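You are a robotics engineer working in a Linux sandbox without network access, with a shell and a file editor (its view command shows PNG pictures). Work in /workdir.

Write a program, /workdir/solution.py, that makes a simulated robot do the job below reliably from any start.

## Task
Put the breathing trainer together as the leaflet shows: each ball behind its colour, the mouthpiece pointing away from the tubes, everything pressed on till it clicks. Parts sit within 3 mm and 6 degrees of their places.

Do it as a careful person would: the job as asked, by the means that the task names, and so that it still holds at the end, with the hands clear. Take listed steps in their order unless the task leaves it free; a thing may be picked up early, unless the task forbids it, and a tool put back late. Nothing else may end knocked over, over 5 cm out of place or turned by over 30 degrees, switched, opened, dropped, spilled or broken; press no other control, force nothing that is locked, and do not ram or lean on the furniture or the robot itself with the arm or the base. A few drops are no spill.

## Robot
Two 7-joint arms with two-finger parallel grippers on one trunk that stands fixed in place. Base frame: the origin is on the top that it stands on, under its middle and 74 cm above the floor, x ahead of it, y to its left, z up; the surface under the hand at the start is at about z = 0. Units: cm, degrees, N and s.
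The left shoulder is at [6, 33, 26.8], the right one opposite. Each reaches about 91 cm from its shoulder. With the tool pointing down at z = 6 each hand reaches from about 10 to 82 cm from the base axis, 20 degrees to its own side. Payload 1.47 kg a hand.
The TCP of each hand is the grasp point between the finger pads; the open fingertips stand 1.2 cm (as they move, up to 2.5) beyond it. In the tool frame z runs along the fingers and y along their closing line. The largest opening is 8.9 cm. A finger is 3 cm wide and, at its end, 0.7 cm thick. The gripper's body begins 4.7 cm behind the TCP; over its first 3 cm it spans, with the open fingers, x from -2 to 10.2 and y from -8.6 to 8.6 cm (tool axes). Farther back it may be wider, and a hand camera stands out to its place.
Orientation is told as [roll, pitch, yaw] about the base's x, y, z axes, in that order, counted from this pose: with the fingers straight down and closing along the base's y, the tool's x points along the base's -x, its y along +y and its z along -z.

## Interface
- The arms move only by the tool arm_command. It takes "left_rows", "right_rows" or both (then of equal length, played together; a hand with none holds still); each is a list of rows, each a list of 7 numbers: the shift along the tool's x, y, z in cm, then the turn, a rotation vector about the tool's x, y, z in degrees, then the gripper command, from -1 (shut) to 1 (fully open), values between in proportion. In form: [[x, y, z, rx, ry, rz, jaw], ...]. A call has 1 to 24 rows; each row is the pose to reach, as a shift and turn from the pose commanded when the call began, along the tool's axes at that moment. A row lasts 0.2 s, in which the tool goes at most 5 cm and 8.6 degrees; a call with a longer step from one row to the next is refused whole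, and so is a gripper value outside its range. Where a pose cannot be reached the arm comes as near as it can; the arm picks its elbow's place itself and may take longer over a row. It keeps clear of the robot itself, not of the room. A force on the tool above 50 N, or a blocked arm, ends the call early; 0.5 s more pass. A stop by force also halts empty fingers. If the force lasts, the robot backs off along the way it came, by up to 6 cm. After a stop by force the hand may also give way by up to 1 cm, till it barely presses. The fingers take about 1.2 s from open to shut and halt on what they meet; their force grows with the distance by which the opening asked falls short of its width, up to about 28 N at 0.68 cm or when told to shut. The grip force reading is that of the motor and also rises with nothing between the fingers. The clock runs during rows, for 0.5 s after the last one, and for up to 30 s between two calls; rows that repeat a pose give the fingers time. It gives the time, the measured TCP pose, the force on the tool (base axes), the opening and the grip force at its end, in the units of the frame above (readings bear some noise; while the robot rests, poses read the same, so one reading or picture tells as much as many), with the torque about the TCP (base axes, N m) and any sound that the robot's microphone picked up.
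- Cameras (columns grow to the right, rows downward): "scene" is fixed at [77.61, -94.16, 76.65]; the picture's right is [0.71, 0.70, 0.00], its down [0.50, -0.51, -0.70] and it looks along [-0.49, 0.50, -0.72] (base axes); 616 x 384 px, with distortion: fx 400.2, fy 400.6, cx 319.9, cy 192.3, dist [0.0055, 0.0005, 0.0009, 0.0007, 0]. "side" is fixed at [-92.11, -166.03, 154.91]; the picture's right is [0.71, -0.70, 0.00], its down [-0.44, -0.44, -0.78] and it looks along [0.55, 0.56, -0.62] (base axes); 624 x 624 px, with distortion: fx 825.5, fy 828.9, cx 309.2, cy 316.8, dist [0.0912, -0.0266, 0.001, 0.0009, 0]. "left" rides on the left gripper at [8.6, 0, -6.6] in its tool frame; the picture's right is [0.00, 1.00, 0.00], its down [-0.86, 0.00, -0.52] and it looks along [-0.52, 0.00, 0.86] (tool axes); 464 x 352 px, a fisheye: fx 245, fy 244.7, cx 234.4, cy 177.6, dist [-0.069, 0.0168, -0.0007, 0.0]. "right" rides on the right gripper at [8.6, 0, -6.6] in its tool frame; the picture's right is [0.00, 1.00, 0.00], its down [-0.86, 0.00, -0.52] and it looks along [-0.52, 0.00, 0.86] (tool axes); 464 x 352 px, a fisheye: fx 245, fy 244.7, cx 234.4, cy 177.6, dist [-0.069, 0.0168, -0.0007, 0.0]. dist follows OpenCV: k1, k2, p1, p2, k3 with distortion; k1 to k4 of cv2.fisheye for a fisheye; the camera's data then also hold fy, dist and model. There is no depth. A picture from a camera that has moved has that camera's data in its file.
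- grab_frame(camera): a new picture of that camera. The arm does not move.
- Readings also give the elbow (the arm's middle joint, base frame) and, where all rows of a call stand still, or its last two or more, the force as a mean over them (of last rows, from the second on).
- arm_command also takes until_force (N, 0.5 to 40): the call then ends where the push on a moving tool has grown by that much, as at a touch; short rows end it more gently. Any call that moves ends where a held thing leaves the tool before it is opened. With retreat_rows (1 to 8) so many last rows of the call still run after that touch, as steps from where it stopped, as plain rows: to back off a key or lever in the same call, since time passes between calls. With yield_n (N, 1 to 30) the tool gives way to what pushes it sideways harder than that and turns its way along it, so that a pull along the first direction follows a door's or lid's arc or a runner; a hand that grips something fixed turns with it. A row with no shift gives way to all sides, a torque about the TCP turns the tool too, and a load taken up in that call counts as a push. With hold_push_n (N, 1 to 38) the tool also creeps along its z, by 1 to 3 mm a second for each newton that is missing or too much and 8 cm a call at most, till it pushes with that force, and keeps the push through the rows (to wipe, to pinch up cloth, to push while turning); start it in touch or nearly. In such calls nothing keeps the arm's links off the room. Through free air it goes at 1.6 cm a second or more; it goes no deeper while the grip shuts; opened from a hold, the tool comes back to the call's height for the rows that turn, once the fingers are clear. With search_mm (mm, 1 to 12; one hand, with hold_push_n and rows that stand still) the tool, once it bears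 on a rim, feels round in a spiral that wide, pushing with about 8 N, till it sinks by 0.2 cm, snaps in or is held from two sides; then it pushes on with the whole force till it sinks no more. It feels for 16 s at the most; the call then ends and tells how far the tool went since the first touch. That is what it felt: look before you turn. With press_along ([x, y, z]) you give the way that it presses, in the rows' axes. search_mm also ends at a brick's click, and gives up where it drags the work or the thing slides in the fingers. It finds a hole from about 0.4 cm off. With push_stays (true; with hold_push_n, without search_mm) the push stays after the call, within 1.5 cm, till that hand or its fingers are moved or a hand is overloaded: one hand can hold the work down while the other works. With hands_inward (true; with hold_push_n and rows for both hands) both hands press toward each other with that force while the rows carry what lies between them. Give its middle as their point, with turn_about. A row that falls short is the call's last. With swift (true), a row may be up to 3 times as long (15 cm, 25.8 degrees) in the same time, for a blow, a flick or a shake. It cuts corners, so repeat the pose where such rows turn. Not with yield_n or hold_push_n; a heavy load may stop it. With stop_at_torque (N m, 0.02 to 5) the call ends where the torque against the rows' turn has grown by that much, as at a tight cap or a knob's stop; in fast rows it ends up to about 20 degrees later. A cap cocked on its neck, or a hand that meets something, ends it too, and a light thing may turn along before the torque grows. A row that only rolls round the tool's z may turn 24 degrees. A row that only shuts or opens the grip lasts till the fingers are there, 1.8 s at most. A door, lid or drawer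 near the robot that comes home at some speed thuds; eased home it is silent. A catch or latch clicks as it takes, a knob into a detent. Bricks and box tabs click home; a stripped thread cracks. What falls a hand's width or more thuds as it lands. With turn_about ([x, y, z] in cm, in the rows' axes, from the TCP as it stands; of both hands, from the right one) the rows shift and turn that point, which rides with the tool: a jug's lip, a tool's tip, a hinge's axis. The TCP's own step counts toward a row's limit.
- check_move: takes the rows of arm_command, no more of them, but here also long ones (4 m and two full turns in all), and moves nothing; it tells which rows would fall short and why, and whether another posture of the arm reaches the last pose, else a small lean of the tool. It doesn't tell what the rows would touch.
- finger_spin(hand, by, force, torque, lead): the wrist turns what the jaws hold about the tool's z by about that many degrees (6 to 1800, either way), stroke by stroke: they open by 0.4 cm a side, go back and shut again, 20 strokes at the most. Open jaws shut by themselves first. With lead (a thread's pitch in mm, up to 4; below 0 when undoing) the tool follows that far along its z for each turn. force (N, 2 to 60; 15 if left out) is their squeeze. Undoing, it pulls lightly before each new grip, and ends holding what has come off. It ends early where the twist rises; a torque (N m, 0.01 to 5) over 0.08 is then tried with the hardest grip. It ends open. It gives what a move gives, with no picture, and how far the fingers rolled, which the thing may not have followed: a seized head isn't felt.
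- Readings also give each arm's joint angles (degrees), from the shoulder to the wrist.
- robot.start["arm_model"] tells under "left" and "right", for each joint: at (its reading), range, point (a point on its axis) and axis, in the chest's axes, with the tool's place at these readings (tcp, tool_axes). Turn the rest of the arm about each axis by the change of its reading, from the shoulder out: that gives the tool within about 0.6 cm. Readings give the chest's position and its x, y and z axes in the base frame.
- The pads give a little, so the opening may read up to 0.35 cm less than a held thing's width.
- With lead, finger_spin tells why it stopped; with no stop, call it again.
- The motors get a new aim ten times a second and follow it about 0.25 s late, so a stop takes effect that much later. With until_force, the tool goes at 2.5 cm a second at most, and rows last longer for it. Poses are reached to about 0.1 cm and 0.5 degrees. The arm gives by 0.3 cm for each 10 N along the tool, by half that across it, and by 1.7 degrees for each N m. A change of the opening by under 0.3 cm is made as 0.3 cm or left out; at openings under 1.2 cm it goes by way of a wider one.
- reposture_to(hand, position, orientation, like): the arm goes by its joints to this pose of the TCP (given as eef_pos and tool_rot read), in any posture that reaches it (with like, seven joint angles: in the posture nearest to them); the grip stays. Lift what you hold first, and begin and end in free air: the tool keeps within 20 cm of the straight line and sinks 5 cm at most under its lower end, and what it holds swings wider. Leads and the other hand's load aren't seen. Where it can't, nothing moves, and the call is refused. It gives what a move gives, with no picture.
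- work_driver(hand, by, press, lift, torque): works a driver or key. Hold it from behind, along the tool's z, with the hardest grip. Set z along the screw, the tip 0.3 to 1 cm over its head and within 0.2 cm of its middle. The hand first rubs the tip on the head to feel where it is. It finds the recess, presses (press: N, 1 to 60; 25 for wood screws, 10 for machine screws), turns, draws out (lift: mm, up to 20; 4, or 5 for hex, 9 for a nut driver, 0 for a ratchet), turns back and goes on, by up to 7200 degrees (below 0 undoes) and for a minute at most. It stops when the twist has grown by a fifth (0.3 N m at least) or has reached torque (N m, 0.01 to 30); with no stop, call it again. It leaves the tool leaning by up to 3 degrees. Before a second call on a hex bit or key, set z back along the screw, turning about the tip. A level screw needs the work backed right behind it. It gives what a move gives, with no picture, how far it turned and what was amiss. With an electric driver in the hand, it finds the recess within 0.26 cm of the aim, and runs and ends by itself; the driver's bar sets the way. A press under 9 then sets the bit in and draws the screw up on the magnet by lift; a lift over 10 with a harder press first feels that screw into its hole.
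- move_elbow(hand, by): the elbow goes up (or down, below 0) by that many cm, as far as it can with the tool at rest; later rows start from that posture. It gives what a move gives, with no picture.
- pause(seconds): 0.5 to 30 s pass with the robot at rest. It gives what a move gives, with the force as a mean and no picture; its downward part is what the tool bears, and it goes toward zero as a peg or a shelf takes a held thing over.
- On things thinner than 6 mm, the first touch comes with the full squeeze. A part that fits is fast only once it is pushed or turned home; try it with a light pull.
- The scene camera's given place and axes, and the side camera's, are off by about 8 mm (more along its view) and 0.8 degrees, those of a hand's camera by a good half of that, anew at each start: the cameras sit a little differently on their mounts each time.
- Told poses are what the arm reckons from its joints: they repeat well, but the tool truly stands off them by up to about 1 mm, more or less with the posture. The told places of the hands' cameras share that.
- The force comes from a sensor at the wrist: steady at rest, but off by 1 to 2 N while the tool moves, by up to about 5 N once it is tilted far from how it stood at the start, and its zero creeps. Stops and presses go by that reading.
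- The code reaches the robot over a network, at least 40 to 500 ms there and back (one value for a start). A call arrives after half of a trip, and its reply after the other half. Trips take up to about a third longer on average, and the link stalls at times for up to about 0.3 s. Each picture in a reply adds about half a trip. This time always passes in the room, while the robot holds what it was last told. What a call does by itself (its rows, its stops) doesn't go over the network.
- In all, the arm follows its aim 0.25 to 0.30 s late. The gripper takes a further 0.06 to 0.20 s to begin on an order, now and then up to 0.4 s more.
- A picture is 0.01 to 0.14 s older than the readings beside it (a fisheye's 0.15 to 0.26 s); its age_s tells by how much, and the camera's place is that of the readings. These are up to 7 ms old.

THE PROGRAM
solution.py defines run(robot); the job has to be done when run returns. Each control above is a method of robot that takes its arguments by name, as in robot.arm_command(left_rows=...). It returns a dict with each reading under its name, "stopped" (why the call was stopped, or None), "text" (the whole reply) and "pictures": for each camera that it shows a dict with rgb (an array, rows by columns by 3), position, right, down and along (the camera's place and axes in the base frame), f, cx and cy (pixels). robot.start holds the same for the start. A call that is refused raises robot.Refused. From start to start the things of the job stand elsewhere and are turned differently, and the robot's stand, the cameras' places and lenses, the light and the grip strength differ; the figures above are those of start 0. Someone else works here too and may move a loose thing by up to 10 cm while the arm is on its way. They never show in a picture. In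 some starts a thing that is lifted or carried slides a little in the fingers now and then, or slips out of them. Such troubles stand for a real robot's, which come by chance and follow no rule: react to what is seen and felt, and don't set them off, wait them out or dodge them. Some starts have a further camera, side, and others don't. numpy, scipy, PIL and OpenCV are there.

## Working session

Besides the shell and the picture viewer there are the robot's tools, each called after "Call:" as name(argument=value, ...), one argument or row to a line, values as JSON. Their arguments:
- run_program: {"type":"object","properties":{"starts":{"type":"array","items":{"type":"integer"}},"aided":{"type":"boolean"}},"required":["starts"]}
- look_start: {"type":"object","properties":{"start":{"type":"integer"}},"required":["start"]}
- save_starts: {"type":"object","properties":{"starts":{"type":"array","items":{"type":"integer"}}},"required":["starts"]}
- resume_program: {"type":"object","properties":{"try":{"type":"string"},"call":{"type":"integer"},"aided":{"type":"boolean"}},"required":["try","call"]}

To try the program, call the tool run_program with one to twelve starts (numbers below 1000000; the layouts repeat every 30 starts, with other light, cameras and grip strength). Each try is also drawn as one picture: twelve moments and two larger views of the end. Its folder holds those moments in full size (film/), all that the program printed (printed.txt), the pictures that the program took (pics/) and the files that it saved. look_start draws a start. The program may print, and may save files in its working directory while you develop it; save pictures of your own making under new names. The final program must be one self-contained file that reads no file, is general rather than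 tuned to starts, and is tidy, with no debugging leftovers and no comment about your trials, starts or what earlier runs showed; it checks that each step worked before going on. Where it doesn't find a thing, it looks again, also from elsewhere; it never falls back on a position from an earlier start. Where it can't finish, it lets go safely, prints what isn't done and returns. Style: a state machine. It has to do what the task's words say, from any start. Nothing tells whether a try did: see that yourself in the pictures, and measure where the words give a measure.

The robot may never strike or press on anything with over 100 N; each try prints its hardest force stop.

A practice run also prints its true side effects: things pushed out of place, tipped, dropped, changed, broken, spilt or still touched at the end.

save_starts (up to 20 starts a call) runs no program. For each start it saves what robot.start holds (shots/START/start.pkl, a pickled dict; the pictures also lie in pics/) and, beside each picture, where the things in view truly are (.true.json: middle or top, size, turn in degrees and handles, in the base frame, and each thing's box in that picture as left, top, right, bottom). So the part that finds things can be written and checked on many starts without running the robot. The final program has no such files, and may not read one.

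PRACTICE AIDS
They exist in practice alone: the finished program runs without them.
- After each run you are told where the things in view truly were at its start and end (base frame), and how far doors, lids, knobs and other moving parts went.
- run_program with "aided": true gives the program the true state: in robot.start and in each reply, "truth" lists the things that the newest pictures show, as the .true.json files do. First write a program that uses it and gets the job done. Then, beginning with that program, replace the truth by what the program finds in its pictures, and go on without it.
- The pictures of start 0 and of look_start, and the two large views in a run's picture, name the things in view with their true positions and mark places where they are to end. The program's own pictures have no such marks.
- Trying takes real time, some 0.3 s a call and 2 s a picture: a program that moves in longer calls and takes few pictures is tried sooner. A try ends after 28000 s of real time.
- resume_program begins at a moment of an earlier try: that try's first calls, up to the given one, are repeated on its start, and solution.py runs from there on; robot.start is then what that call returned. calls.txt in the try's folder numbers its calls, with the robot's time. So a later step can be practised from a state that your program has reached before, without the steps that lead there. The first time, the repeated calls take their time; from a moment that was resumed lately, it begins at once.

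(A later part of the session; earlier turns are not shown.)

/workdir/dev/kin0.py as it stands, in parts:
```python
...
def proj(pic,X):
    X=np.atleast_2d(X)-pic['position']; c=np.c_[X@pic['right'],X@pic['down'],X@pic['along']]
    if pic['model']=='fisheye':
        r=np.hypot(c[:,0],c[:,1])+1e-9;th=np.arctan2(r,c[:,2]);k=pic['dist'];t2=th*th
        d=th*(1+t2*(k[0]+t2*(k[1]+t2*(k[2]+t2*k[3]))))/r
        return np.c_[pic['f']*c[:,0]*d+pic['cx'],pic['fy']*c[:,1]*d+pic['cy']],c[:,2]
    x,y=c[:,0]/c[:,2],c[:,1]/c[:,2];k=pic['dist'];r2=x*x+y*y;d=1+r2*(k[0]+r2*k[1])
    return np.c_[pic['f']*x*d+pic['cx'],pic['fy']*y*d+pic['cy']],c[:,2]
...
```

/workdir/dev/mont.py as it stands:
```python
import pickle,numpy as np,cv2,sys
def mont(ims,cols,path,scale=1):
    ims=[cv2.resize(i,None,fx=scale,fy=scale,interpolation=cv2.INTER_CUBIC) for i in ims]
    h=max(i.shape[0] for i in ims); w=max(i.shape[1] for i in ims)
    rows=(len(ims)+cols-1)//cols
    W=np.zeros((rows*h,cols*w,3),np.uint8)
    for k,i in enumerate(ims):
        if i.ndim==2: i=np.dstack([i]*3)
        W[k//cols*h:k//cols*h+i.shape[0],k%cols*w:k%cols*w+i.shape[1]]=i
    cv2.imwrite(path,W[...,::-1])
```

```bash
mkdir -p /workdir/src; cd /workdir
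cat > src/a_geometry.py <<'EOF'
"""Puts the breathing trainer together with the right arm and its hand camera.

Lengths are in cm, angles in degrees, forces in N. A pose is a 4 x 4 matrix.
"""
import re
from collections import namedtuple
from functools import lru_cache
from itertools import islice

import cv2
import numpy as np
from numpy.linalg import inv, norm
from scipy import ndimage
from scipy.spatial import ConvexHull
from scipy.spatial.transform import Rotation


class Trouble(Exception):
    """A step did not go as it should."""


# ---------------------------------------------------------------- geometry

UP = np.array([0.0, 0.0, 1.0])


def rot_z(angle):
    c, s = np.cos(np.radians(angle)), np.sin(np.radians(angle))
    turn = np.zeros(np.shape(angle) + (3, 3))
    turn[..., 0, 0], turn[..., 0, 1], turn[..., 1, 0], turn[..., 1, 1], turn[..., 2, 2] = c, -s, s, c, 1
    return turn


def rot_y(angle):
    c, s = np.cos(np.radians(angle)), np.sin(np.radians(angle))
    turn = np.zeros(np.shape(angle) + (3, 3))
    turn[..., 0, 0], turn[..., 0, 2], turn[..., 2, 0], turn[..., 2, 2], turn[..., 1, 1] = c, s, -s, c, 1
    return turn


def rot_vector(vector):
    return Rotation.from_rotvec(vector, degrees=True).as_matrix()


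def pose(position=(0, 0, 0), turn=np.eye(3)):
    result = np.eye(4)
    result[:3, :3], result[:3, 3] = turn, position
    return result


def level(x=0.0, y=0.0, z=0.0, yaw=0.0):
    return pose((x, y, z), rot_z(yaw))


def shifted(frame, shift):
    return pose(frame[:3, 3] + shift, frame[:3, :3])


def apply(frame, points):
    return np.asarray(points, float) @ frame[:3, :3].T + frame[:3, 3]


def unit(vectors):
    return vectors / (norm(vectors, axis=-1, keepdims=True) + 1e-12)


def bearing(vector):
    return np.degrees(np.arctan2(vector[1], vector[0]))


def wrap(angle):
    return (angle + 180) % 360 - 180


def between(first, second):
    """The angle between two directions."""
    return np.degrees(np.arccos(np.clip(unit(first) @ unit(second), -1, 1)))


def apart(first, second):
    """The distance between the origins of two poses."""
    return norm(first[:3, 3] - second[:3, 3])


def step_between(first, second):
    """Shift and rotation vector from one pose to another, in the axes of the first."""
    change = inv(first) @ second
    return np.r_[change[:3, 3], Rotation.from_matrix(change[:3, :3]).as_rotvec(degrees=True)]


def circle(radius, z=0.0, x=0.0, y=0.0, count=32):
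    angles = np.linspace(0, 2 * np.pi, count, endpoint=False)
    return np.c_[x + radius * np.cos(angles), y + radius * np.sin(angles), np.full(count, z)]


# A solid is a rectangle, grown by a radius and drawn out along its z: a box or a cylinder.
Solid = namedtuple("Solid", "frame half radius")


def box(length, width, bottom, top, x=0.0, y=0.0):
    return Solid(level(x, y, (bottom + top) / 2), (length / 2, width / 2, (top - bottom) / 2), 0.0)


def cylinder(radius, bottom, top, x=0.0, y=0.0):
    return Solid(level(x, y, (bottom + top) / 2), (0.0, 0.0, (top - bottom) / 2), radius)


def put(frame, solids):
    return [solid._replace(frame=frame @ solid.frame) for solid in solids]


def skin(solids, spacing=1.3):
    """Points spread over the sides of some solids."""
    points = []
    for frame, half, radius in solids:
        xs, ys, zs = (np.linspace(-h, h, int(2 * h / spacing) + 2) for h in half)
        rim = circle(radius, count=8)[:, :2] if radius else [
            (x, y) for x in xs for y in ys if abs(x) == half[0] or abs(y) == half[1]]
        points.append(apply(frame, [(x, y, z) for x, y in rim for z in zs]))
    return np.vstack(points)


class Obstacles:
    """Tells how far points are from the nearest of some solids."""

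    def __init__(self, solids):
        frames = np.array([inv(solid.frame) for solid in solids], np.float32)
        self.turns = frames[:, :3, :3].transpose(1, 2, 0)
        self.shifts = frames[:, :3, 3].T
        self.halves = np.array([solid.half for solid in solids], np.float32).T
        self.radii = np.array([solid.radius for solid in solids], np.float32)

    def distance(self, points):
        flat = points.reshape(-1, 3).astype(np.float32)
        x, y, z = (abs(flat @ self.turns[i] + self.shifts[i]) - self.halves[i] for i in range(3))
        side = np.sqrt(x.clip(0) ** 2 + y.clip(0) ** 2) + np.minimum(np.maximum(x, y), 0) - self.radii
        total = np.sqrt(side.clip(0) ** 2 + z.clip(0) ** 2) + np.minimum(np.maximum(side, z), 0)
        return total.min(axis=1).reshape(points.shape[:-1])


EOF
cat > src/b_body.py <<'EOF'
# ---------------------------------------------------------------- the robot's body

SHOULDER = np.array([6.0, -33.0, 26.8])
UPPER_ARM = np.array([5.25, 0.0, 29.3])
FOREARM = np.array([-7.75, 0.0, 34.25])
HAND = np.array([-7.6, 0.0, 24.68])
JOINT_LOW = np.array([-165, -110, -60, 5, -130, 8, -163])
JOINT_HIGH = np.array([165, 110, 60, 176, 130, 170, 163])
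RAISED_JOINTS = np.array([-22.0, 0.0, 112.0, 0.0, 90.0])
CAMERA = pose((8.6, 0.0, -6.6), rot_y(-31.1) @ rot_z(90))
WIDEST_GAP = 8.9
PAD_HALF_WIDTH = 1.5

ROBOT_SOLIDS = [
    cylinder(4.9, 0, 32, 6, -33), cylinder(6.4, 0, 1.6, 6, -33), box(5, 6, 0, 6, -1, -33),
    cylinder(12, 14, 60, 6, 33), cylinder(6.4, 0, 14, 6, 33), box(24, 40, 30, 70, 22, 62),
    cylinder(5.3, 0, 12), box(22, 7, 8, 13, -1.5),
    Solid(pose((-11, 0, 53.5), rot_y(-14.8)), (0.0, 0.0, 43.0), 3.0),
]

# Balls (x, y, z, radius) that fill the links, by the number of the joint that carries them.
SHOULDER_BALLS = {2: [(0, 7.5, 0, 4.7), (0, 7.5, 4, 4.7), (0, 7, 8, 4.7), (0, 0, 6, 4.3), (0, 3, 12, 4.5),
                      (0, 0, 16, 4.5), (0, 0, 21, 4.5)]}
ARM_BALLS = {4: [(0, 0, 0, 4.6), (0, -7, 0, 4.6), (-4, -6, 7, 4.2), (-7.75, 0, 14, 4.2)],
             5: [(0, 0, -15, 4.0), (0, -3, -10, 4.0), (0, -5.5, -5, 3.8), (0, -5.5, 0, 3.8)],
             6: [(0, 0, 0, 4.0), (-7.6, 0, -1, 4.2), (-7.6, 0, 4, 4.0)]}


def tool_turn(heading, lean=0.0):
    """Fingers down, the camera toward the heading, the wrist leaning toward the camera's side."""
    return rot_z(heading) @ rot_y(lean) @ np.diag([1.0, -1.0, -1.0])


def link_poses(joints):
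    """The pose of each link of the right arm; the last one is the tool's."""
    turns = [np.eye(3)]
    for number, angle in enumerate(joints + np.r_[np.zeros(6), 180]):
        turns.append(turns[-1] @ (rot_y if number % 2 else rot_z)(angle))
    elbow = SHOULDER + turns[3] @ UPPER_ARM
    wrist = elbow + turns[4] @ FOREARM
    origins = [SHOULDER] * 3 + [elbow] * 2 + [wrist] * 2 + [wrist + turns[6] @ HAND]
    return [pose(origin, turn) for origin, turn in zip(origins, turns)]


def posture(tool):
    """The least twisted joint angles that give this tool pose, or None."""
    q7 = np.arange(-162.0, 163.0, 2.0)
    hand = tool[:3, :3] @ rot_z(-q7 - 180)
    reach = tool[:3, 3] - hand @ HAND - SHOULDER
    upper, fore = norm(UPPER_ARM), norm(FOREARM)
    bend = ((reach ** 2).sum(axis=1) - upper ** 2 - fore ** 2) / (2 * upper * fore)
    q4 = np.degrees(np.arccos(bend.clip(-1, 1)) + np.arctan2(*UPPER_ARM[::2]) - np.arctan2(*FOREARM[::2]))
    in_forearm = rot_y(-q4) @ UPPER_ARM + FOREARM
    in_hand = np.einsum("nji,nj->ni", hand, reach)
    share = in_forearm[:, 2] / np.hypot(in_hand[:, 0], in_hand[:, 2])
    solvable = (abs(bend) < 1) & (abs(share) < 1)
    found = []
    for branch in (1, -1):
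        q6 = wrap(np.degrees(np.arctan2(-in_hand[:, 0], in_hand[:, 2]) + branch * np.arccos(share.clip(-1, 1))))
        q5 = wrap(bearing(in_forearm.T) - bearing(np.einsum("nij,nj->in", rot_y(q6), in_hand)))
        turn = hand @ rot_y(-q6) @ rot_z(-q5) @ rot_y(-q4)
        sign = np.where(turn[:, 2, 0] < 0, 1, -1)
        q1 = bearing(sign * turn[:, :2, 2].T)
        q2 = sign * np.degrees(np.arccos(turn[:, 2, 2].clip(-1, 1)))
        q3 = bearing([-sign * turn[:, 2, 0], sign * turn[:, 2, 1]])
        joints = np.c_[q1, q2, q3, q4, q5, q6, q7]
        found += list(joints[solvable & ((joints > JOINT_LOW) & (joints < JOINT_HIGH)).all(axis=1)])
    return found[np.argmin(strain(np.array(found)))] if found else None


def strain(joints):
    """How awkward a posture is; 0 is at ease."""
    size = abs(joints.T)
    return (size[2] + 0.3 * size[4] + 2 * (size[6] - 135).clip(0) + 3 * (size[3] - 168).clip(0)
            + 2 * (25 - size[5]).clip(0)) / 40


def tip_reach(gap):
    """How far the fingertips stand beyond the TCP at an opening."""
    return np.sqrt(5.5 ** 2 - (gap / 2 - 0.9) ** 2) - 3.0


@lru_cache(maxsize=None)
def hand_balls(gap):
    """Balls (x, y, z, radius, wanted clearance) that fill the hand, in the tool's frame."""
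    half, tip = gap / 2, tip_reach(gap)
    elbow_y, elbow_z = 3.6 + 0.81 * half, -3.8 - 0.67 * half
    quarter = [(x, half + y, tip, 0, 0.12) for x in (0, PAD_HALF_WIDTH) for y in (0, 0.7)]
    quarter += [(x, half + r, tip - back, r, 0.15) for x, r, back in (
        (0.4, 0.4, 0.6), (1.1, 0.4, 0.6), (0.3, 0.55, 1.4), (0.95, 0.55, 1.4),
        (0, 0.65, 2.3), (0.85, 0.65, 2.3), (0, 0.7, 3.3), (0.8, 0.7, 3.3))]
    quarter += [(0.5, y, z, 1.2, 0.3) for y, z in np.linspace((half + 1.3, tip - 4.7), (elbow_y, elbow_z), 3)]
    quarter += [(0.5, (elbow_y + 3.5) / 2, elbow_z - 1.8, 1.3, 0.3), (0, 1, -6.7, 2.1, 0.4), (0, 3, -6.7, 2.1, 0.4),
                (0, 2, -10, 3.1, 0.5), (0, 1.3, -14, 3.7, 0.8), (0, 0, -18, 4.0, 1.0)]
    balls = {(sx * x, sy * y, *rest) for x, y, *rest in quarter for sx in (1, -1) for sy in (1, -1)}
    balls |= {(-5.2, y, z, 0.6, 0.5) for y in (-1.2, 1.2) for z in (-8.2, -10.8)}
    balls |= {(8.9, 0, -8, 1.9, 0.6), (6.8, 0, -9.6, 1.4, 0.6), (4.8, 0, -11, 1.4, 0.6)}
    return np.array(sorted(balls), float)


def link_balls(links, table):
    return np.vstack([np.c_[apply(links[number], np.array(balls)[:, :3]), np.array(balls)[:, 3]]
                      for number, balls in table.items()])


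def hand_room(tools, balls, obstacles):
    """The clearance to spare at each of some tool poses; below 0 there is too little."""
    tools = np.array(tools)
    points = np.einsum("nij,kj->nki", tools[:, :3, :3], balls[:, :3]) + tools[:, None, :3, 3]
    needed = balls[:, 3] + balls[:, 4]
    to_table = (points[..., 2] - needed).min(axis=1)
    room = (obstacles.distance(points) - needed).min(axis=1)
    return np.where(to_table < 0, np.minimum(to_table, room), room)


def arm_room(joints, balls, obstacles):
    """The clearance to spare between the arm and the room, and between its own two ends."""
    links = link_poses(joints)
    arm, shoulder = link_balls(links, ARM_BALLS), link_balls(links, SHOULDER_BALLS)
    to_room = np.minimum(obstacles.distance(arm[:, :3]), arm[:, 2]) - arm[:, 3] - 1.2
    far_end = np.vstack([arm[-5:], np.c_[apply(links[7], balls[:, :3]), balls[:, 3]]])
    to_self = norm(far_end[:, None, :3] - shoulder[:, :3], axis=2) - far_end[:, 3:] - shoulder[:, 3] - 1.0
    return min(to_room.min(), to_self.min())


EOF
cat > dev/build.py <<'EOF'
import sys,glob
def source(hooks=()):
    s=''.join(open(f).read() for f in sorted(glob.glob('/workdir/src/*.py')))
    for h in hooks: s+='\n'+open(f'/workdir/dev/hook_{h}.py').read()
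    return s
if __name__=='__main__':
    out='/workdir/solution.py'
    open(out,'w').write(source(sys.argv[1:]).rstrip()+'\n')
EOF
cat > dev/core.py <<'EOF'
import sys; sys.path.insert(0,'/workdir/dev')
import build
open('/tmp/core_built.py','w').write(build.source())
exec(compile(build.source(),'/tmp/core_built.py','exec'))
np.set_printoptions(precision=2,suppress=True,linewidth=160)
EOF
cd dev; python3 -c "
from core import *
import time
print(CAMERA)
for q1,q7 in ((0,0),): print(link_poses(np.r_[q1,RAISED_JOINTS,q7])[7])
t=time.time()
for i in range(100): q=posture(pose((30,-40,5),tool_turn(20,10)))
print(q,time.time()-t, link_poses(q)[7][:3,3])
O=Obstacles(ROBOT_SOLIDS*3); b=hand_balls(4.0); print(len(b))
t=time.time()
for i in range(100): r=arm_room(q,b,O)
print(r,time.time()-t)
t=time.time(); r=hand_room([pose((30,-40,5),tool_turn(20,10))]*200,b,O); print(r[0],time.time()-t)
# survey poses
for y in (-75,-55,-35,-15,5,20):
  for x in (22,32):
    row=[]
    for h in range(-180,180,30):
        R=tool_turn(h,-25); T=pose(np.array([x,y,42])-R@CAMERA[:3,3],R); q=posture(T)
        row.append('   - ' if q is None else '%5.1f'%strain(q) if min(arm_room(q,hand_balls(8.9),O),hand_room([T],hand_balls(8.9),O)[0])>1 else '   c ')
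    print(x,y,''.join(row))
"

```

```text
[[ 0.   -0.86 -0.52  8.6 ]
 [ 1.    0.    0.    0.  ]
 [ 0.   -0.52  0.86 -6.6 ]
 [ 0.    0.    0.    1.  ]]
[[  1.     0.     0.    41.74]
 [  0.    -1.     0.   -33.  ]
 [  0.     0.    -1.    39.  ]
 [  0.     0.     0.     1.  ]]
[-13.9  -15.06   1.   165.49  -8.35  38.28 -26.  ] 0.03792691230773926 [ 30. -40.   5.]
72
8.819248008728028 0.019746065139770508
15.343990707397461 0.019236326217651367
22 -75   0.2  0.5  0.2  0.1  0.1  0.2  0.3  0.6  0.5  1.1  1.4  0.9
32 -75   0.2  0.3  0.3  0.2  0.1  0.2  0.3  0.5  0.2  1.0   -   1.1
22 -55   0.7  0.2  0.2  0.2  0.0   c   0.2  0.2  0.3  0.8  0.6  0.6
32 -55   0.6  0.2  0.2  0.2  0.1  0.1  0.2  0.2  0.2  0.5  0.8  0.9
22 -35   0.8  0.7  0.4  0.2  0.2  0.2  0.1   c   0.2  0.2  0.6  0.8
32 -35   0.6  0.8  0.4  0.2  0.2  0.2  0.0  0.2  0.2  0.2  0.6  0.7
22 -15   0.7  0.5  0.5  0.7  0.2  0.2  0.2  0.1  0.1  0.2  0.2  0.2
32 -15   1.2  1.0  0.6  0.6  0.2  0.2  0.2  0.0  0.1  0.2  0.2  0.2
22 5   0.6  1.0  1.2   c    c   0.5  0.2  0.2  0.1  0.1  0.2  0.2
32 5   0.3  1.2  2.0  1.0  0.2  0.9  0.3  0.2  0.0  0.2  0.2  0.6
22 20   0.3   -    -    -    -    c    c    c   0.1  0.1  0.6  0.4
32 20    -    -    -    -    -    c    c   0.2  0.1  0.4  0.4  0.2
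```

```bash
cd /workdir; cat > src/c_arm.py <<'EOF'
# ---------------------------------------------------------------- driving the arm

READING_TO_TOOL = np.diag([-1.0, 1.0, -1.0])
LEFT_PARK = {"position": [26.0, 60.0, 42.0], "orientation": [0.0, 0.0, -120.0]}
START_HEIGHT = 38.0
MOST_ROWS = 24
TOUCH = 6.0


class Dropped(Trouble):
    """The held part has left the fingers."""


def tool_pose(reading, hand):
    turn = Rotation.from_euler("xyz", reading[hand + "_tool_rot"], degrees=True).as_matrix()
    return pose(reading[hand + "_eef_pos"], turn @ READING_TO_TOOL)


def straight_rows(step, jaw, pace):
    count = int(max(norm(step[:3]) / pace, norm(step[3:]) / 6)) + 1
    return [[*map(float, step * (row + 1) / count), jaw] for row in range(count)]


class Arm:
    """The right arm and its latest readings. While it holds a part, every call checks the hold."""

    def __init__(self, robot):
        self.robot = robot
        self.jaw = 1.0
        self.held_width = None
        self.heard = ""
        self._note(robot.start)

    def _note(self, reply):
        self.tool = tool_pose(reply, "right")
        self.joints = np.array(reply["right_joint angles"], float)
        self.gap = reply["right_finger_gap"]
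        self.push = reply["right_ft_force"][2]
        self.heard += " ".join(re.findall(r"heard:.*", reply.get("text", "")))
        if self.held_width and self.gap < self.held_width - 0.7:
            self.held_width = None
            raise Dropped("the part slipped out of the fingers")
        return not reply.get("stopped")

    def _command(self, rows, **options):
        return self._note(self.robot.arm_command(right_rows=rows, **options))

    def rise_and_park_left(self):
        for hand in ("left", "right"):
            tool = tool_pose(self.robot.start, hand)
            rise = step_between(tool, shifted(tool, UP * max(START_HEIGHT - tool[2, 3], 0)))
            self._note(self.robot.arm_command(**{hand + "_rows": straight_rows(rise, 1.0, 2.5)}))
        self._note(self.robot.reposture_to(hand="left", **LEFT_PARK))

    def glide(self, goal, touch=None, pace=2.0):
        """Goes straight to a pose; False if a touch or a block ended the move."""
        options = {"until_force": touch} if touch else {}
        for _ in range(4):
            rows = straight_rows(step_between(self.tool, goal), self.jaw, pace)
            if not self._command(rows[:MOST_ROWS], **options):
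                return False
            if len(rows) <= MOST_ROWS:
                break
        return True

    def reach(self, goal, touch=None, within=0.25):
        """Goes straight to a pose and makes sure that it is there."""
        for _ in range(4):
            if not self.glide(goal, touch):
                raise Trouble("the hand met something on its way")
            miss = step_between(self.tool, goal)
            if norm(miss[:3]) < within and norm(miss[3:]) < 0.4 + 2 * within:
                return
        if norm(miss[:3]) > within + 0.2 or norm(miss[3:]) > 2.5:
            raise Trouble("the arm fell short of a pose")

    def swing(self, joints):
        """Goes by the joints to a posture; False if the robot finds no way."""
        tool = link_poses(joints)[7]
        angles = Rotation.from_matrix(tool[:3, :3] @ READING_TO_TOOL).as_euler("xyz", degrees=True)
        try:
            reply = self.robot.reposture_to(hand="right", position=tool[:3, 3].tolist(),
                                            orientation=angles.tolist(), like=joints.tolist())
        except self.robot.Refused:
            return False
        if not self._note(reply):
            raise Trouble("the arm was stopped in mid-swing")
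        return True

    def open_to(self, gap):
        self.held_width = None
        self.jaw = float(min(gap / WIDEST_GAP, 1) * 2 - 1)
        self._command([[0, 0, 0, 0, 0, 0, self.jaw]] * 2)

    def close_on(self, width):
        self.jaw = -1.0
        self._command([[0, 0, 0, 0, 0, 0, self.jaw]] * 3)
        if not width - 0.5 < self.gap < width + 0.3:
            raise Trouble(f"the fingers closed to {self.gap:.1f} cm, not {width:.1f}")
        self.held_width = self.gap

    def wait(self, seconds):
        self._note(self.robot.pause(seconds=seconds))

    def picture(self):
        self.wait(0.5)
        return self.robot.grab_frame(camera="right")["pictures"]["right"]


EOF
cat > src/f_plan.py <<'EOF'
# ---------------------------------------------------------------- planning

WAY_ROOM = 2.0


def room_at(joints, balls, obstacles):
    tool = link_poses(joints)[7]
    return min(hand_room([tool], balls, obstacles)[0], arm_room(joints, balls, obstacles))


def swing_is_clear(start, end, balls, obstacles):
    """Whether the straight way in joint space stays near the straight line and clear of everything."""
    postures = np.linspace(start, end, int(abs(end - start).max() / 4) + 4)
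    tools = np.array([link_poses(joints)[7] for joints in postures])
    track = tools[:, :3, 3]
    if norm(track - np.linspace(track[0], track[-1], len(track)), axis=1).max() > 17:
        return False
    if track[:, 2].min() < min(track[0, 2], track[-1, 2]) - 3:
        return False
    room = np.minimum(hand_room(tools, balls, obstacles), [arm_room(q, balls, obstacles) for q in postures])
    return room.min() > min(WAY_ROOM, room[0], room[-1]) - 0.2


def way_stations(start, goal):
    """Postures to go by when the direct swing is not clear, in their order."""
    def above(joints):
        return posture(shifted(link_poses(joints)[7], 10 * UP))

    def raised(joints):
        heading = bearing(link_poses(joints)[7][:3, 3] - SHOULDER)
        return np.r_[heading, RAISED_JOINTS, np.clip(joints[6] + heading - joints[0] - joints[2], -160, 160)]

    first, last = raised(start), raised(goal)
    return [q for q in (above(start), first, (first + last) / 2, last, above(goal), goal) if q is not None]


def travel(arm, goal, balls, obstacles):
    """Swings the arm to a posture, by as few stations as keep it clear."""
    ahead = way_stations(arm.joints, goal)

    def leads_on(index):
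        return index == len(ahead) - 1 or any(
            swing_is_clear(ahead[index], ahead[later], balls, obstacles) and leads_on(later)
            for later in range(len(ahead) - 1, index, -1))

    while ahead:
        for index in reversed(range(len(ahead))):
            if swing_is_clear(arm.joints, ahead[index], balls, obstacles) and leads_on(index):
                if arm.swing(ahead[index]):
                    del ahead[:index + 1]
                    break
        else:
            raise Trouble("there is no clear way for the arm")


def view_pose(target, heading, distance, slant):
    """The tool pose from which the camera sees a point, clear above the fingers in its picture."""
    turn = tool_turn(heading, slant - 23)
    eye = target + rot_z(heading) @ rot_y(slant) @ UP * distance
    return pose(eye - turn @ CAMERA[:3, 3], turn)


def view_posture(target, heading, distance, slant, balls, obstacles):
    """A clear posture for looking at a point from about that heading, or None."""
    options = []
    for farther in (0, 5, 10):
        for aside in range(-180, 180, 15):
            joints = posture(view_pose(target, heading + aside, distance + farther, slant))
            if joints is not None and room_at(joints, balls, obstacles) > 1.5:
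                options.append((abs(aside) / 40 + farther / 4 + strain(joints), joints))
    return min(options, key=lambda option: option[0])[1] if options else None


EOF
cat > dev/hook_collect.py <<'EOF'
import pickle
def run(robot):
    arm=Arm(robot); log=[]; T={}
    def snap(tag):
        arm.wait(.5); r=robot.grab_frame(camera='right')
        log.append(dict(tag=tag,pic=r['pictures']['right'],tool=arm.tool,gap=arm.gap,truth=r['truth'],q=arm.joints))
        names={t['name'] for t in r['truth']}
        for n in names:
            l=[t for t in r['truth'] if t['name']==n]
            if len(l)>=len(T.get(n,[])): T[n]=l
    arm.rise_and_park_left()
    O=Obstacles(ROBOT_SOLIDS+[box(60,140,0,27,75,-30),box(45,140,0,15,22,-30)]); b=hand_balls(8.9)
    st=[(26,-74),(33,-56),(24,-38),(33,-20),(24,-2),(30,12)]
    if arm.tool[1,3]>-30: st=st[::-1]
    for x,y in st:
        q=view_posture(np.array([x,y,0.]),bearing([x-6,y+33])*.5,42,0,b,O); travel(arm,q,b,O); snap('survey')
    S=list(ROBOT_SOLIDS)
    for n,l in T.items():
        for t in l:
            if 'size' not in t: continue
            F=level(*t['centre'][:2],0,t['yaw'])
            if n=='leaflet': S.append(Solid(F@pose((0,-1.9,13.25),rot_vector([-30.3,0,0])),(21,.5,15.4),0.))
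            else: S+=put(F,[box(*t['size'][:2],0,t['foot_top_z'][1])])
    O=Obstacles(S)
    def look(tag,p,hs,d,sl):
        for h in hs:
            q=view_posture(np.array(p,float),h,d,sl,b,O)
            try: travel(arm,q,b,O); snap(tag)
            except Exception as e: print(tag,e)
    t=T['trainer base'][0]
    look('base',[*t['centre'][:2],2],t['yaw']+np.array([-170,-90,0]),24,20)
    for n,hs in (('clear tube',(0,)),('red ball',(60,)),('green ball',(-60,)),('trainer cover',(-60,)),('air filter',(-60,)),('mouthpiece',(-120,0))):
        t=T[n][0]; look(n,t['centre'][:2]+[11 if n=='clear tube' else 1.5],hs,17,28)
    pickle.dump(log,open('log.pkl','wb'))
EOF
python3 dev/build.py collect
```

```text
(no output)
```

Call:
run_program(
  starts=[27,35,62,114],
  aided=true,
)

```text
start 27: the program ran to its end; ended at 73 s after 55 calls; force stops 0; side effects: none; picture: runs/011_start27/film.png
truly, at the start (base frame, cm): trainer base middle [19.9, -54.1, 6.9], turned -11.0 degrees; red ball middle [24.2, -38.4, 1.7], turned -157.0 degrees; yellow ball middle [19.6, -27.4, 1.7], turned -157.0 degrees; green ball middle [21.9, -32.9, 1.7], turned -157.0 degrees; clear tube middle [27.0, -24.3, 6.4], turned -157.0 degrees; clear tube middle [29.3, -29.8, 6.4], turned -157.0 degrees; clear tube middle [31.6, -35.3, 6.4], turned -157.0 degrees; trainer cover middle [36.6, -58.6, 0.9], turned 76.0 degrees; air filter middle [4.9, -61.1, 1.9], turned -143.0 degrees; mouthpiece middle [20.6, -78.5, 1.6], turned -86.0 degrees; red lead middle [33.4, -6.3, 0.2]; lead chart middle [54.1, 11.0, 8.9], turned -90.0 degrees; blue lead middle [33.4, -15.3, 0.2]; pad board middle [25.5, 11.0, 1.4], turned -90.0 degrees; red plug middle [18.7,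 -4.0, 0.6], turned -90.0 degrees; red plug middle [18.7, -8.6, 0.6], turned -90.0 degrees
truly, at the end (base frame, cm): trainer base middle [19.9, -54.1, 6.9], turned -11.0 degrees; red ball middle [24.2, -38.4, 1.7], turned -157.0 degrees; yellow ball middle [19.6, -27.4, 1.7], turned -157.0 degrees; green ball middle [21.9, -32.9, 1.7], turned -157.0 degrees; clear tube middle [27.0, -24.3, 6.4], turned -157.0 degrees; clear tube middle [29.3, -29.8, 6.4], turned -157.0 degrees; clear tube middle [31.6, -35.3, 6.4], turned -157.0 degrees; trainer cover middle [36.6, -58.6, 0.9], turned 76.0 degrees; air filter middle [4.9, -61.1, 1.9], turned -143.0 degrees; mouthpiece middle [20.6, -78.5, 1.6], turned -86.0 degrees; filter holder middle [22.0, -69.0, 0.5], turned -90.0 degrees; leaflet middle [53.8, -56.1, 13.3], turned -89.0 degrees

start 35: the program ran to its end; ended at 60 s after 53 calls; force stops 0; side effects: none; picture: runs/011_start35/film.png
truly, at the start (base frame, cm): trainer base middle [16.9, -15.5, 6.9], turned 76.0 degrees; red ball middle [11.2, 2.4, 1.7], turned 175.0 degrees; yellow ball middle [12.2, 14.4, 1.7], turned 175.0 degrees; green ball middle [11.7, 8.4, 1.7], turned 175.0 degrees; clear tube middle [20.2, 13.7, 6.4], turned 175.0 degrees; clear tube middle [19.7, 7.7, 6.4], turned 175.0 degrees; clear tube middle [19.1, 1.7, 6.4], turned 175.0 degrees; trainer cover middle [38.4, -10.9, 0.9], turned 78.0 degrees; air filter middle [28.9, -28.1, 1.9], turned -111.0 degrees; mouthpiece middle [11.9, -41.1, 1.2], turned 112.0 degrees; leaflet middle [54.6, -15.5, 13.3], turned -91.0 degrees; filter holder middle [22.0, -29.0, 0.5], turned -90.0 degrees; blue lead middle [33.5, 24.7, 0.2]; peg drainer middle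 [15.7, 8.1, 1.0], turned -95.0 degrees; blue plug middle [18.7, 22.4, 0.6], turned -90.0 degrees; red lead middle [33.4, 33.7, 0.2]
truly, at the end (base frame, cm): trainer base middle [24.9, -11.8, 6.9], turned 67.0 degrees; red ball middle [11.2, 2.4, 1.7], turned 175.0 degrees; yellow ball middle [12.2, 14.4, 1.7], turned 175.0 degrees; green ball middle [11.7, 8.4, 1.7], turned 175.0 degrees; clear tube middle [20.2, 13.7, 6.4], turned 175.0 degrees; clear tube middle [19.7, 7.7, 6.4], turned 175.0 degrees; clear tube middle [19.1, 1.7, 6.4], turned 175.0 degrees; trainer cover middle [38.4, -10.9, 0.9], turned 78.0 degrees; air filter middle [28.9, -28.1, 1.9], turned -111.0 degrees; mouthpiece middle [11.9, -41.1, 1.2], turned 112.0 degrees; filter holder middle [22.0, -29.0, 0.5], turned -90.0 degrees; muscle stimulator middle [31.0, 75.5, 3.7], turned -90.0 degrees; pad board middle [25.5, 51.0, 1.4], turned -90.0 degrees

start 62: the program ran to its end; ended at 84 s after 56 calls; force stops 0; side effects: none; picture: runs/011_start62/film.png
truly, at the start (base frame, cm): trainer base middle [16.8, -8.2, 6.9], turned 12.0 degrees; red ball middle [21.9, 7.5, 1.7], turned -149.0 degrees; yellow ball middle [15.7, 17.8, 1.7], turned -149.0 degrees; green ball middle [18.8, 12.6, 1.7], turned -149.0 degrees; clear tube middle [22.6, 21.9, 6.4], turned -149.0 degrees; clear tube middle [25.7, 16.7, 6.4], turned -149.0 degrees; clear tube middle [28.8, 11.6, 6.4], turned -149.0 degrees; trainer cover middle [28.5, -25.0, 0.9], turned 89.0 degrees; air filter middle [2.2, -15.9, 1.9], turned 179.0 degrees; mouthpiece middle [16.4, -20.8, 1.2], turned 8.0 degrees; leaflet middle [49.9, -15.1, 13.3], turned -91.0 degrees; blue lead middle [33.5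, 34.7, 0.2]; filter holder middle [22.0, -19.0, 0.5], turned -90.0 degrees; peg drainer middle [22.2, 14.7, 1.0], turned -59.0 degrees; red lead middle [33.4, 43.7, 0.2]; blue plug middle [18.7, 32.4, 0.6], turned -90.0 degrees
truly, at the end (base frame, cm): trainer base middle [16.8, -8.2, 6.9], turned 12.0 degrees; red ball middle [21.9, 7.5, 1.7], turned -149.0 degrees; yellow ball middle [15.7, 17.8, 1.7], turned -149.0 degrees; green ball middle [18.8, 12.6, 1.7], turned -149.0 degrees; clear tube middle [22.6, 21.9, 6.4], turned -149.0 degrees; clear tube middle [25.7, 16.7, 6.4], turned -149.0 degrees; clear tube middle [28.8, 11.6, 6.4], turned -149.0 degrees; trainer cover middle [28.5, -25.0, 0.9], turned 89.0 degrees; air filter middle [2.2, -15.9, 1.9], turned 179.0 degrees; mouthpiece middle [16.4, -20.8, 1.2], turned 8.0 degrees; filter holder middle [22.0, -19.0, 0.5], turned -90.0 degrees; leaflet middle [49.9, -15.1, 13.3], turned -91.0 degrees; peg drainer middle [22.2, 14.7, 1.0], turned -59.0 degrees; pad board middle [25.5, 61.0, 1.4], turned -90.0 degrees; red plug middle [18.7, 46.0, 0.6], turned -90.0 degrees
clear tube there is no clear way for the arm

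start 114: the program ran to its end; ended at 75 s after 55 calls; force stops 0; side effects: none; picture: runs/011_start114/film.png
truly, at the start (base frame, cm): trainer base middle [23.6, -27.5, 6.9], turned 3.0 degrees; red ball middle [18.9, -4.0, 1.7], turned 160.0 degrees; yellow ball middle [14.6, -0.6, 1.7], turned -171.0 degrees; green ball middle [15.5, -6.5, 1.7], turned -171.0 degrees; clear tube middle [22.5, 0.7, 6.4], turned -171.0 degrees; clear tube middle [23.5, -5.2, 6.4], turned -171.0 degrees; clear tube middle [24.4, -11.2, 6.4], turned -171.0 degrees; trainer cover middle [53.1, -53.5, 0.9], turned -178.0 degrees; air filter middle [37.4, -36.0, 1.9], turned 81.0 degrees; mouthpiece middle [20.2, -53.8, 1.2], turned -143.0 degrees; leaflet middle [56.0, -23.2, 13.3], turned -93.0 degrees; blue lead middle [38.5, 9.7, 0.2]; filter holder middle [27.0, -44.0, 0.5], turned -90.0 degrees; red lead middle [38.4, 18.7, 0.2]; blue plug middle [23.7, 7.4, 0.6], turned -90.0 degrees; blue plug middle [23.7, 12.0, 0.6], turned -90.0 degrees
truly, at the end (base frame, cm): trainer base middle [23.6, -27.5, 6.9], turned 3.0 degrees; red ball middle [18.9, -4.0, 1.7], turned 160.0 degrees; yellow ball middle [14.6, -0.6, 1.7], turned -171.0 degrees; green ball middle [15.5, -6.5, 1.7], turned -171.0 degrees; clear tube middle [22.5, 0.7, 6.4], turned -171.0 degrees; clear tube middle [23.5, -5.2, 6.4], turned -171.0 degrees; clear tube middle [24.4, -11.2, 6.4], turned -171.0 degrees; trainer cover middle [53.1, -53.5, 0.9], turned -178.0 degrees; air filter middle [37.4, -36.0, 1.9], turned 81.0 degrees; mouthpiece middle [20.2, -53.8, 1.2], turned -143.0 degrees; filter holder middle [27.0, -44.0, 0.5], turned -90.0 degrees; muscle stimulator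 middle [36.0, 60.5, 3.7], turned -90.0 degrees
```

```bash
cd /workdir; python3 -c "
import pickle,sys
sys.path.insert(0,'dev')
from mont import mont
L=pickle.load(open('runs/011_start35/log.pkl','rb'))
for e in L: print(e['tag'],e['tool'][:3,3],[(t['centre'],t['yaw']) for t in e['truth'] if t['name']=='trainer base'])
L2=pickle.load(open('runs/011_start27/log.pkl','rb'))
mont([e['pic']['rgb'] for e in L[:6]+L2[:6]],4,'pics/m.png',1)
"
```

```text
survey [ 21.51 -71.22  32.53] [([16.9, -15.5, 6.9], 76.0)]
survey [ 27.98 -54.15  32.58] [([16.9, -15.5, 6.9], 76.0)]
survey [ 18.73 -37.25  32.54] [([16.9, -15.5, 6.9], 76.0)]
survey [ 27.79 -21.18  32.55] [([16.9, -15.5, 6.9], 76.0)]
survey [19.39 -4.66 32.59] [([16.9, -15.5, 6.9], 76.0)]
survey [25.42  9.29 32.56] [([16.9, -15.5, 6.9], 76.0)]
base [ 16.9  -15.43  17.47] [([24.9, -11.8, 6.9], 67.0)]
base [ 16.86 -15.49  17.5 ] [([24.9, -11.8, 6.9], 67.0)]
base [ 16.9  -15.53  17.47] [([24.9, -11.8, 6.9], 67.0)]
clear tube [19.05 13.68 20.19] [([24.9, -11.8, 6.9], 67.0)]
red ball [12.05  3.28 15.11] [([24.9, -11.8, 6.9], 67.0)]
green ball [10.71  7.82 10.66] [([24.9, -11.8, 6.9], 67.0)]
trainer cover [37.86 -9.89 10.69] [([24.9, -11.8, 6.9], 67.0)]
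air filter [ 28.3  -27.08  10.69] [([24.9, -11.8, 6.9], 67.0)]
mouthpiece [ 13.62 -44.16  19.48] [([24.9, -11.8, 6.9], 67.0)]
mouthpiece [ 15.41 -41.13  19.47] [([24.9, -11.8, 6.9], 67.0)]
```

View /workdir/pics/m.png

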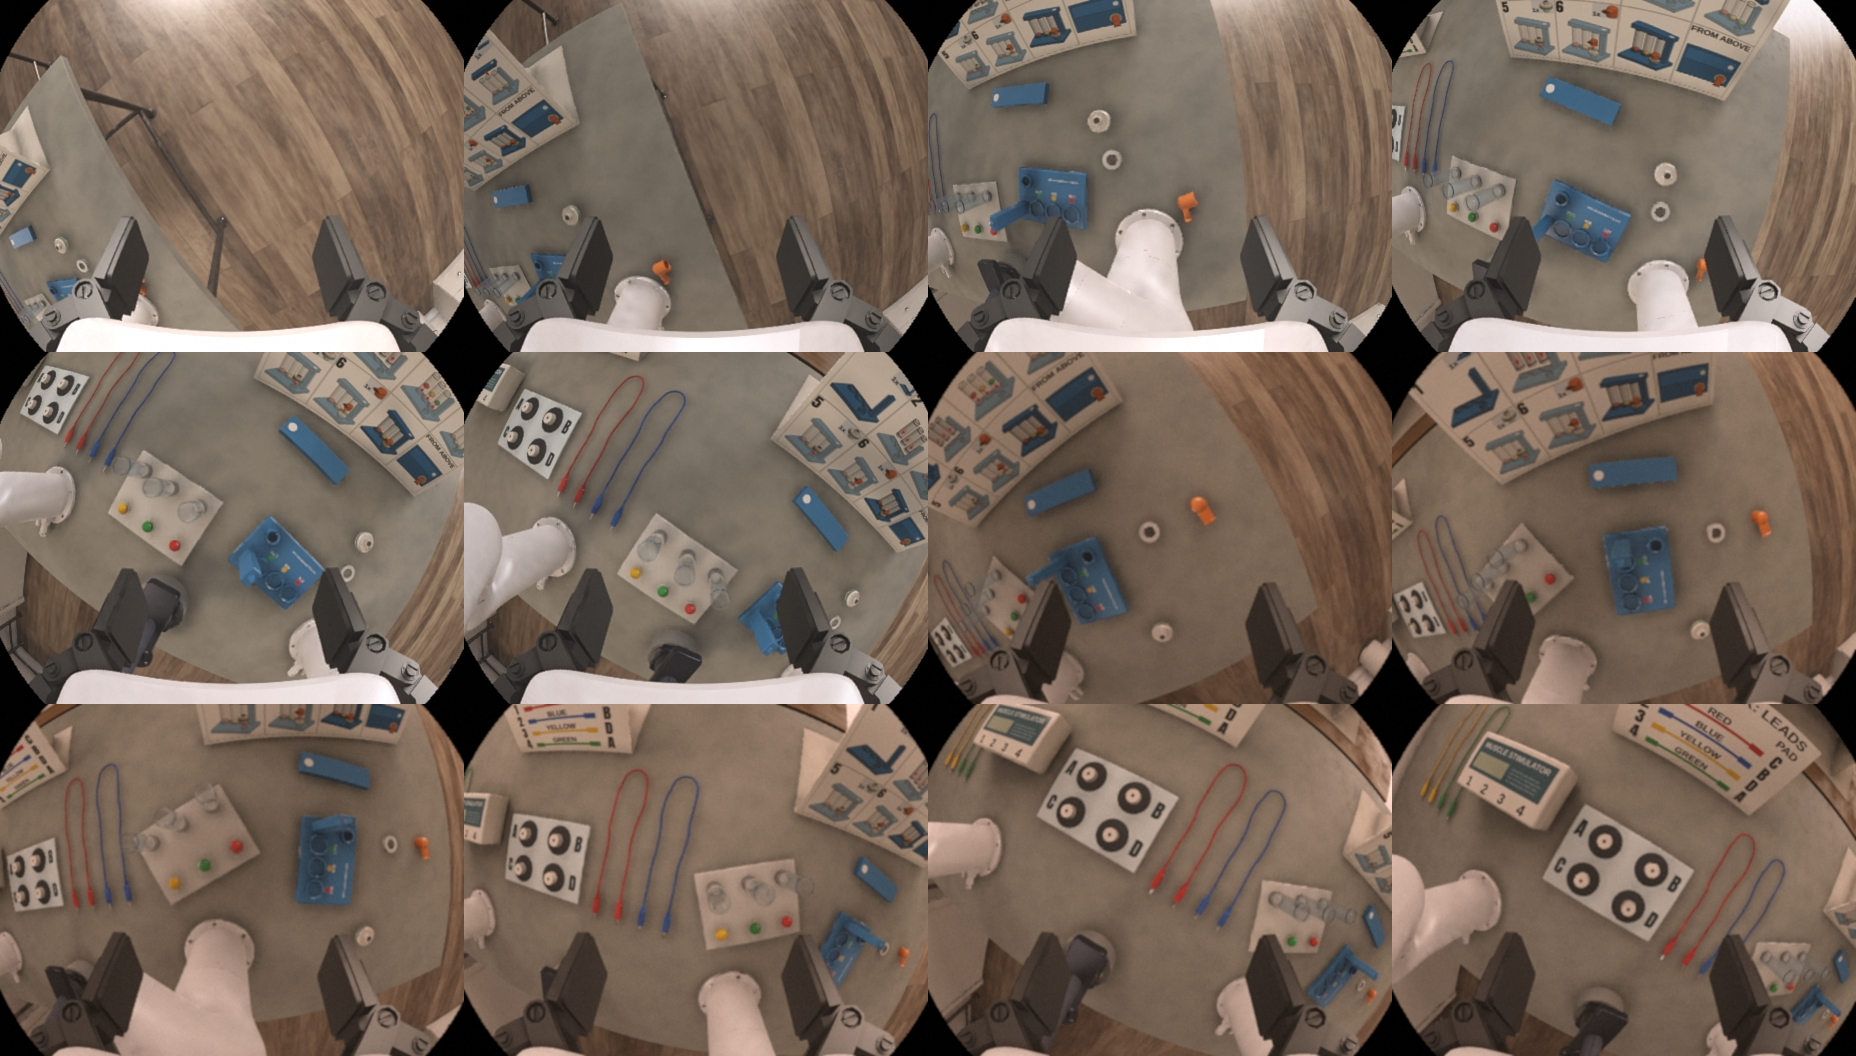

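```bash
cd /workdir; cat > /tmp/col.py <<'EOF'
import sys; sys.path.insert(0,'/workdir/dev')
from core import *
import pickle,glob
from kin0 import proj
from mont import mont
ims=[]
for f in sorted(glob.glob('runs/011*/log.pkl')):
    L=pickle.load(open(f,'rb')); S=[e for e in L if e['tag']=='survey']
    g=np.array([(x,y,0) for x in range(12,42) for y in range(-48,0)],float); v=[]
    for e in S:
        u,z=proj(e['pic'],g); ok=(z>0)&(u[:,0]>40)&(u[:,0]<424)&(u[:,1]>0)&(u[:,1]<220); u=u[ok].astype(int); v.append(e['pic']['rgb'][u[:,1],u[:,0]]); 
    print(f,[np.median(x,0) if len(x) else None for x in v]); v=np.vstack(v)+1.; w=np.median(v/v.mean(1,keepdims=True),0); print(w)
    T={}
    for e in S:
        for t in e['truth']: T[t['name']]=t
    b=T['trainer base']; B=level(*b['centre'][:2],0,b['yaw'])
    P={n:T[n]['centre'] for n in ('red ball','yellow ball','green ball','mouthpiece','trainer cover','red plug','blue plug') if n in T}
    P.update(plate=apply(B,[-3,-3.5,1.45]),rdot=apply(B,[-5,-.22,1.45]),ydot=apply(B,[-1.16,-.22,1.45]),gdot=apply(B,[2.29,-.22,1.45]),floor=[20,-150,-74])
    for n,p in P.items():
        r=[]
        for e in S:
            u,z=proj(e['pic'],np.array(p,float)); u=u[0].round().astype(int)
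            if z[0]>0 and 60<u[0]<400 and 5<u[1]<215: c=e['pic']['rgb'][u[1]-1:u[1]+2,u[0]-1:u[0]+2].reshape(-1,3).mean(0)/w; r.append(c.astype(int))
        print('  ',n,*r[:3])
    for e in L:
        if e['tag'] in('clear tube','air filter','green ball') : ims.append((e['pic']['rgb']/w*1.2).clip(0,255).astype(np.uint8)[20:260,110:350])
mont(ims,4,'pics/m.png',2)
EOF
python3 /tmp/col.py
```

```text
runs/011_start114/log.pkl [array([114., 115., 112.]), array([108., 108., 107.]), array([107., 106., 108.]), array([117., 117., 115.]), array([125., 125., 124.]), array([125., 125., 120.])]
[1.01 1.01 0.98]
   red ball [91 49 48] [114  53  53] [163  74  73]
   yellow ball [184 152  72]
   green ball [52 82 57] [ 76 121  85]
   mouthpiece [140  93  72]
   trainer cover [ 67 114 166] [ 68 109 155]
   red plug [105  60  60] [112  65  64]
   blue plug [69 77 97] [ 68  85 125] [ 71  96 156]
   plate [ 56  85 124]
   rdot [111  95 113]
   ydot [118 116 111] [131 130 123]
   gdot [ 70  96 103] [67 97 93] [ 64  99 106]
   floor [105  92  86] [99 86 80]
runs/011_start27/log.pkl [array([103.,  85.,  70.]), array([116. ,  97. ,  81.5]), array([117.,  97.,  82.]), array([128., 106.,  89.]), array([128., 106.,  90.]), array([124., 103.,  87.])]
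[1.18 0.99 0.83]
   red ball [119  49  46]
   yellow ball [129 103  39]
   green ball [49 87 54]
   mouthpiece [133  75  42] [143  82  47]
   trainer cover [ 46  73 103] [ 50  79 111] [ 50  78 111]
   red plug [93 52 50] [111  54  53] [135  49  49]
   blue plug [52 61 88] [ 50  72 126]
   plate [ 74 100 134]
   rdot [101  52  63]
   ydot [108  97  69]
   gdot [54 84 79] [45 78 65]
   floor [108  95  85] [114 114 114]
runs/011_start35/log.pkl [array([137., 127., 113.]), array([107.,  99.,  90.]), array([117., 107.,  96.]), array([125., 114., 102.]), array([121., 111., 101.]), array([115., 105.,  95.])]
[1.1  1.01 0.9 ]
   red ball [131  51  49]
   yellow ball [146 117  47]
   green ball [ 55 106  63]
   mouthpiece [79 61 54]
   trainer cover [ 61  96 136] [ 58  98 142] [ 58  95 136]
   red plug [114  51  53] [108  50  52]
   blue plug [ 49  67 116] [44 56 88]
   plate [ 73 102 138] [ 95 123 162]
   rdot [94 76 99]
   ydot [105 106 101]
   gdot [55 89 85] [ 54  90 114]
   floor [116 103  96] [92 82 76]
runs/011_start62/log.pkl [array([153., 145., 131.]), array([178., 171., 159.]), array([136., 129., 119.]), array([131., 123., 113.]), array([126., 119., 109.]), array([154., 146., 132.])]
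[1.07 1.01 0.92]
   red ball [159 101 102] [184 114 115] [133 102 105]
   yellow ball [171 151 110] [199 171 111]
   green ball [114 140 120] [133 161 140] [104 121 109]
   mouthpiece [179 107  71]
   trainer cover [106 168 237] [ 75 122 172] [ 71 116 166]
   red plug [134 102 103]
   blue plug [102 114 146] [118 137 186]
   plate [ 99 129 169]
   rdot
   ydot [111 150 199] [ 74 101 134]
   gdot [108 150 193] [ 81 108 137] [ 66  95 124]
   floor [165 149 138] [182 163 152]
```

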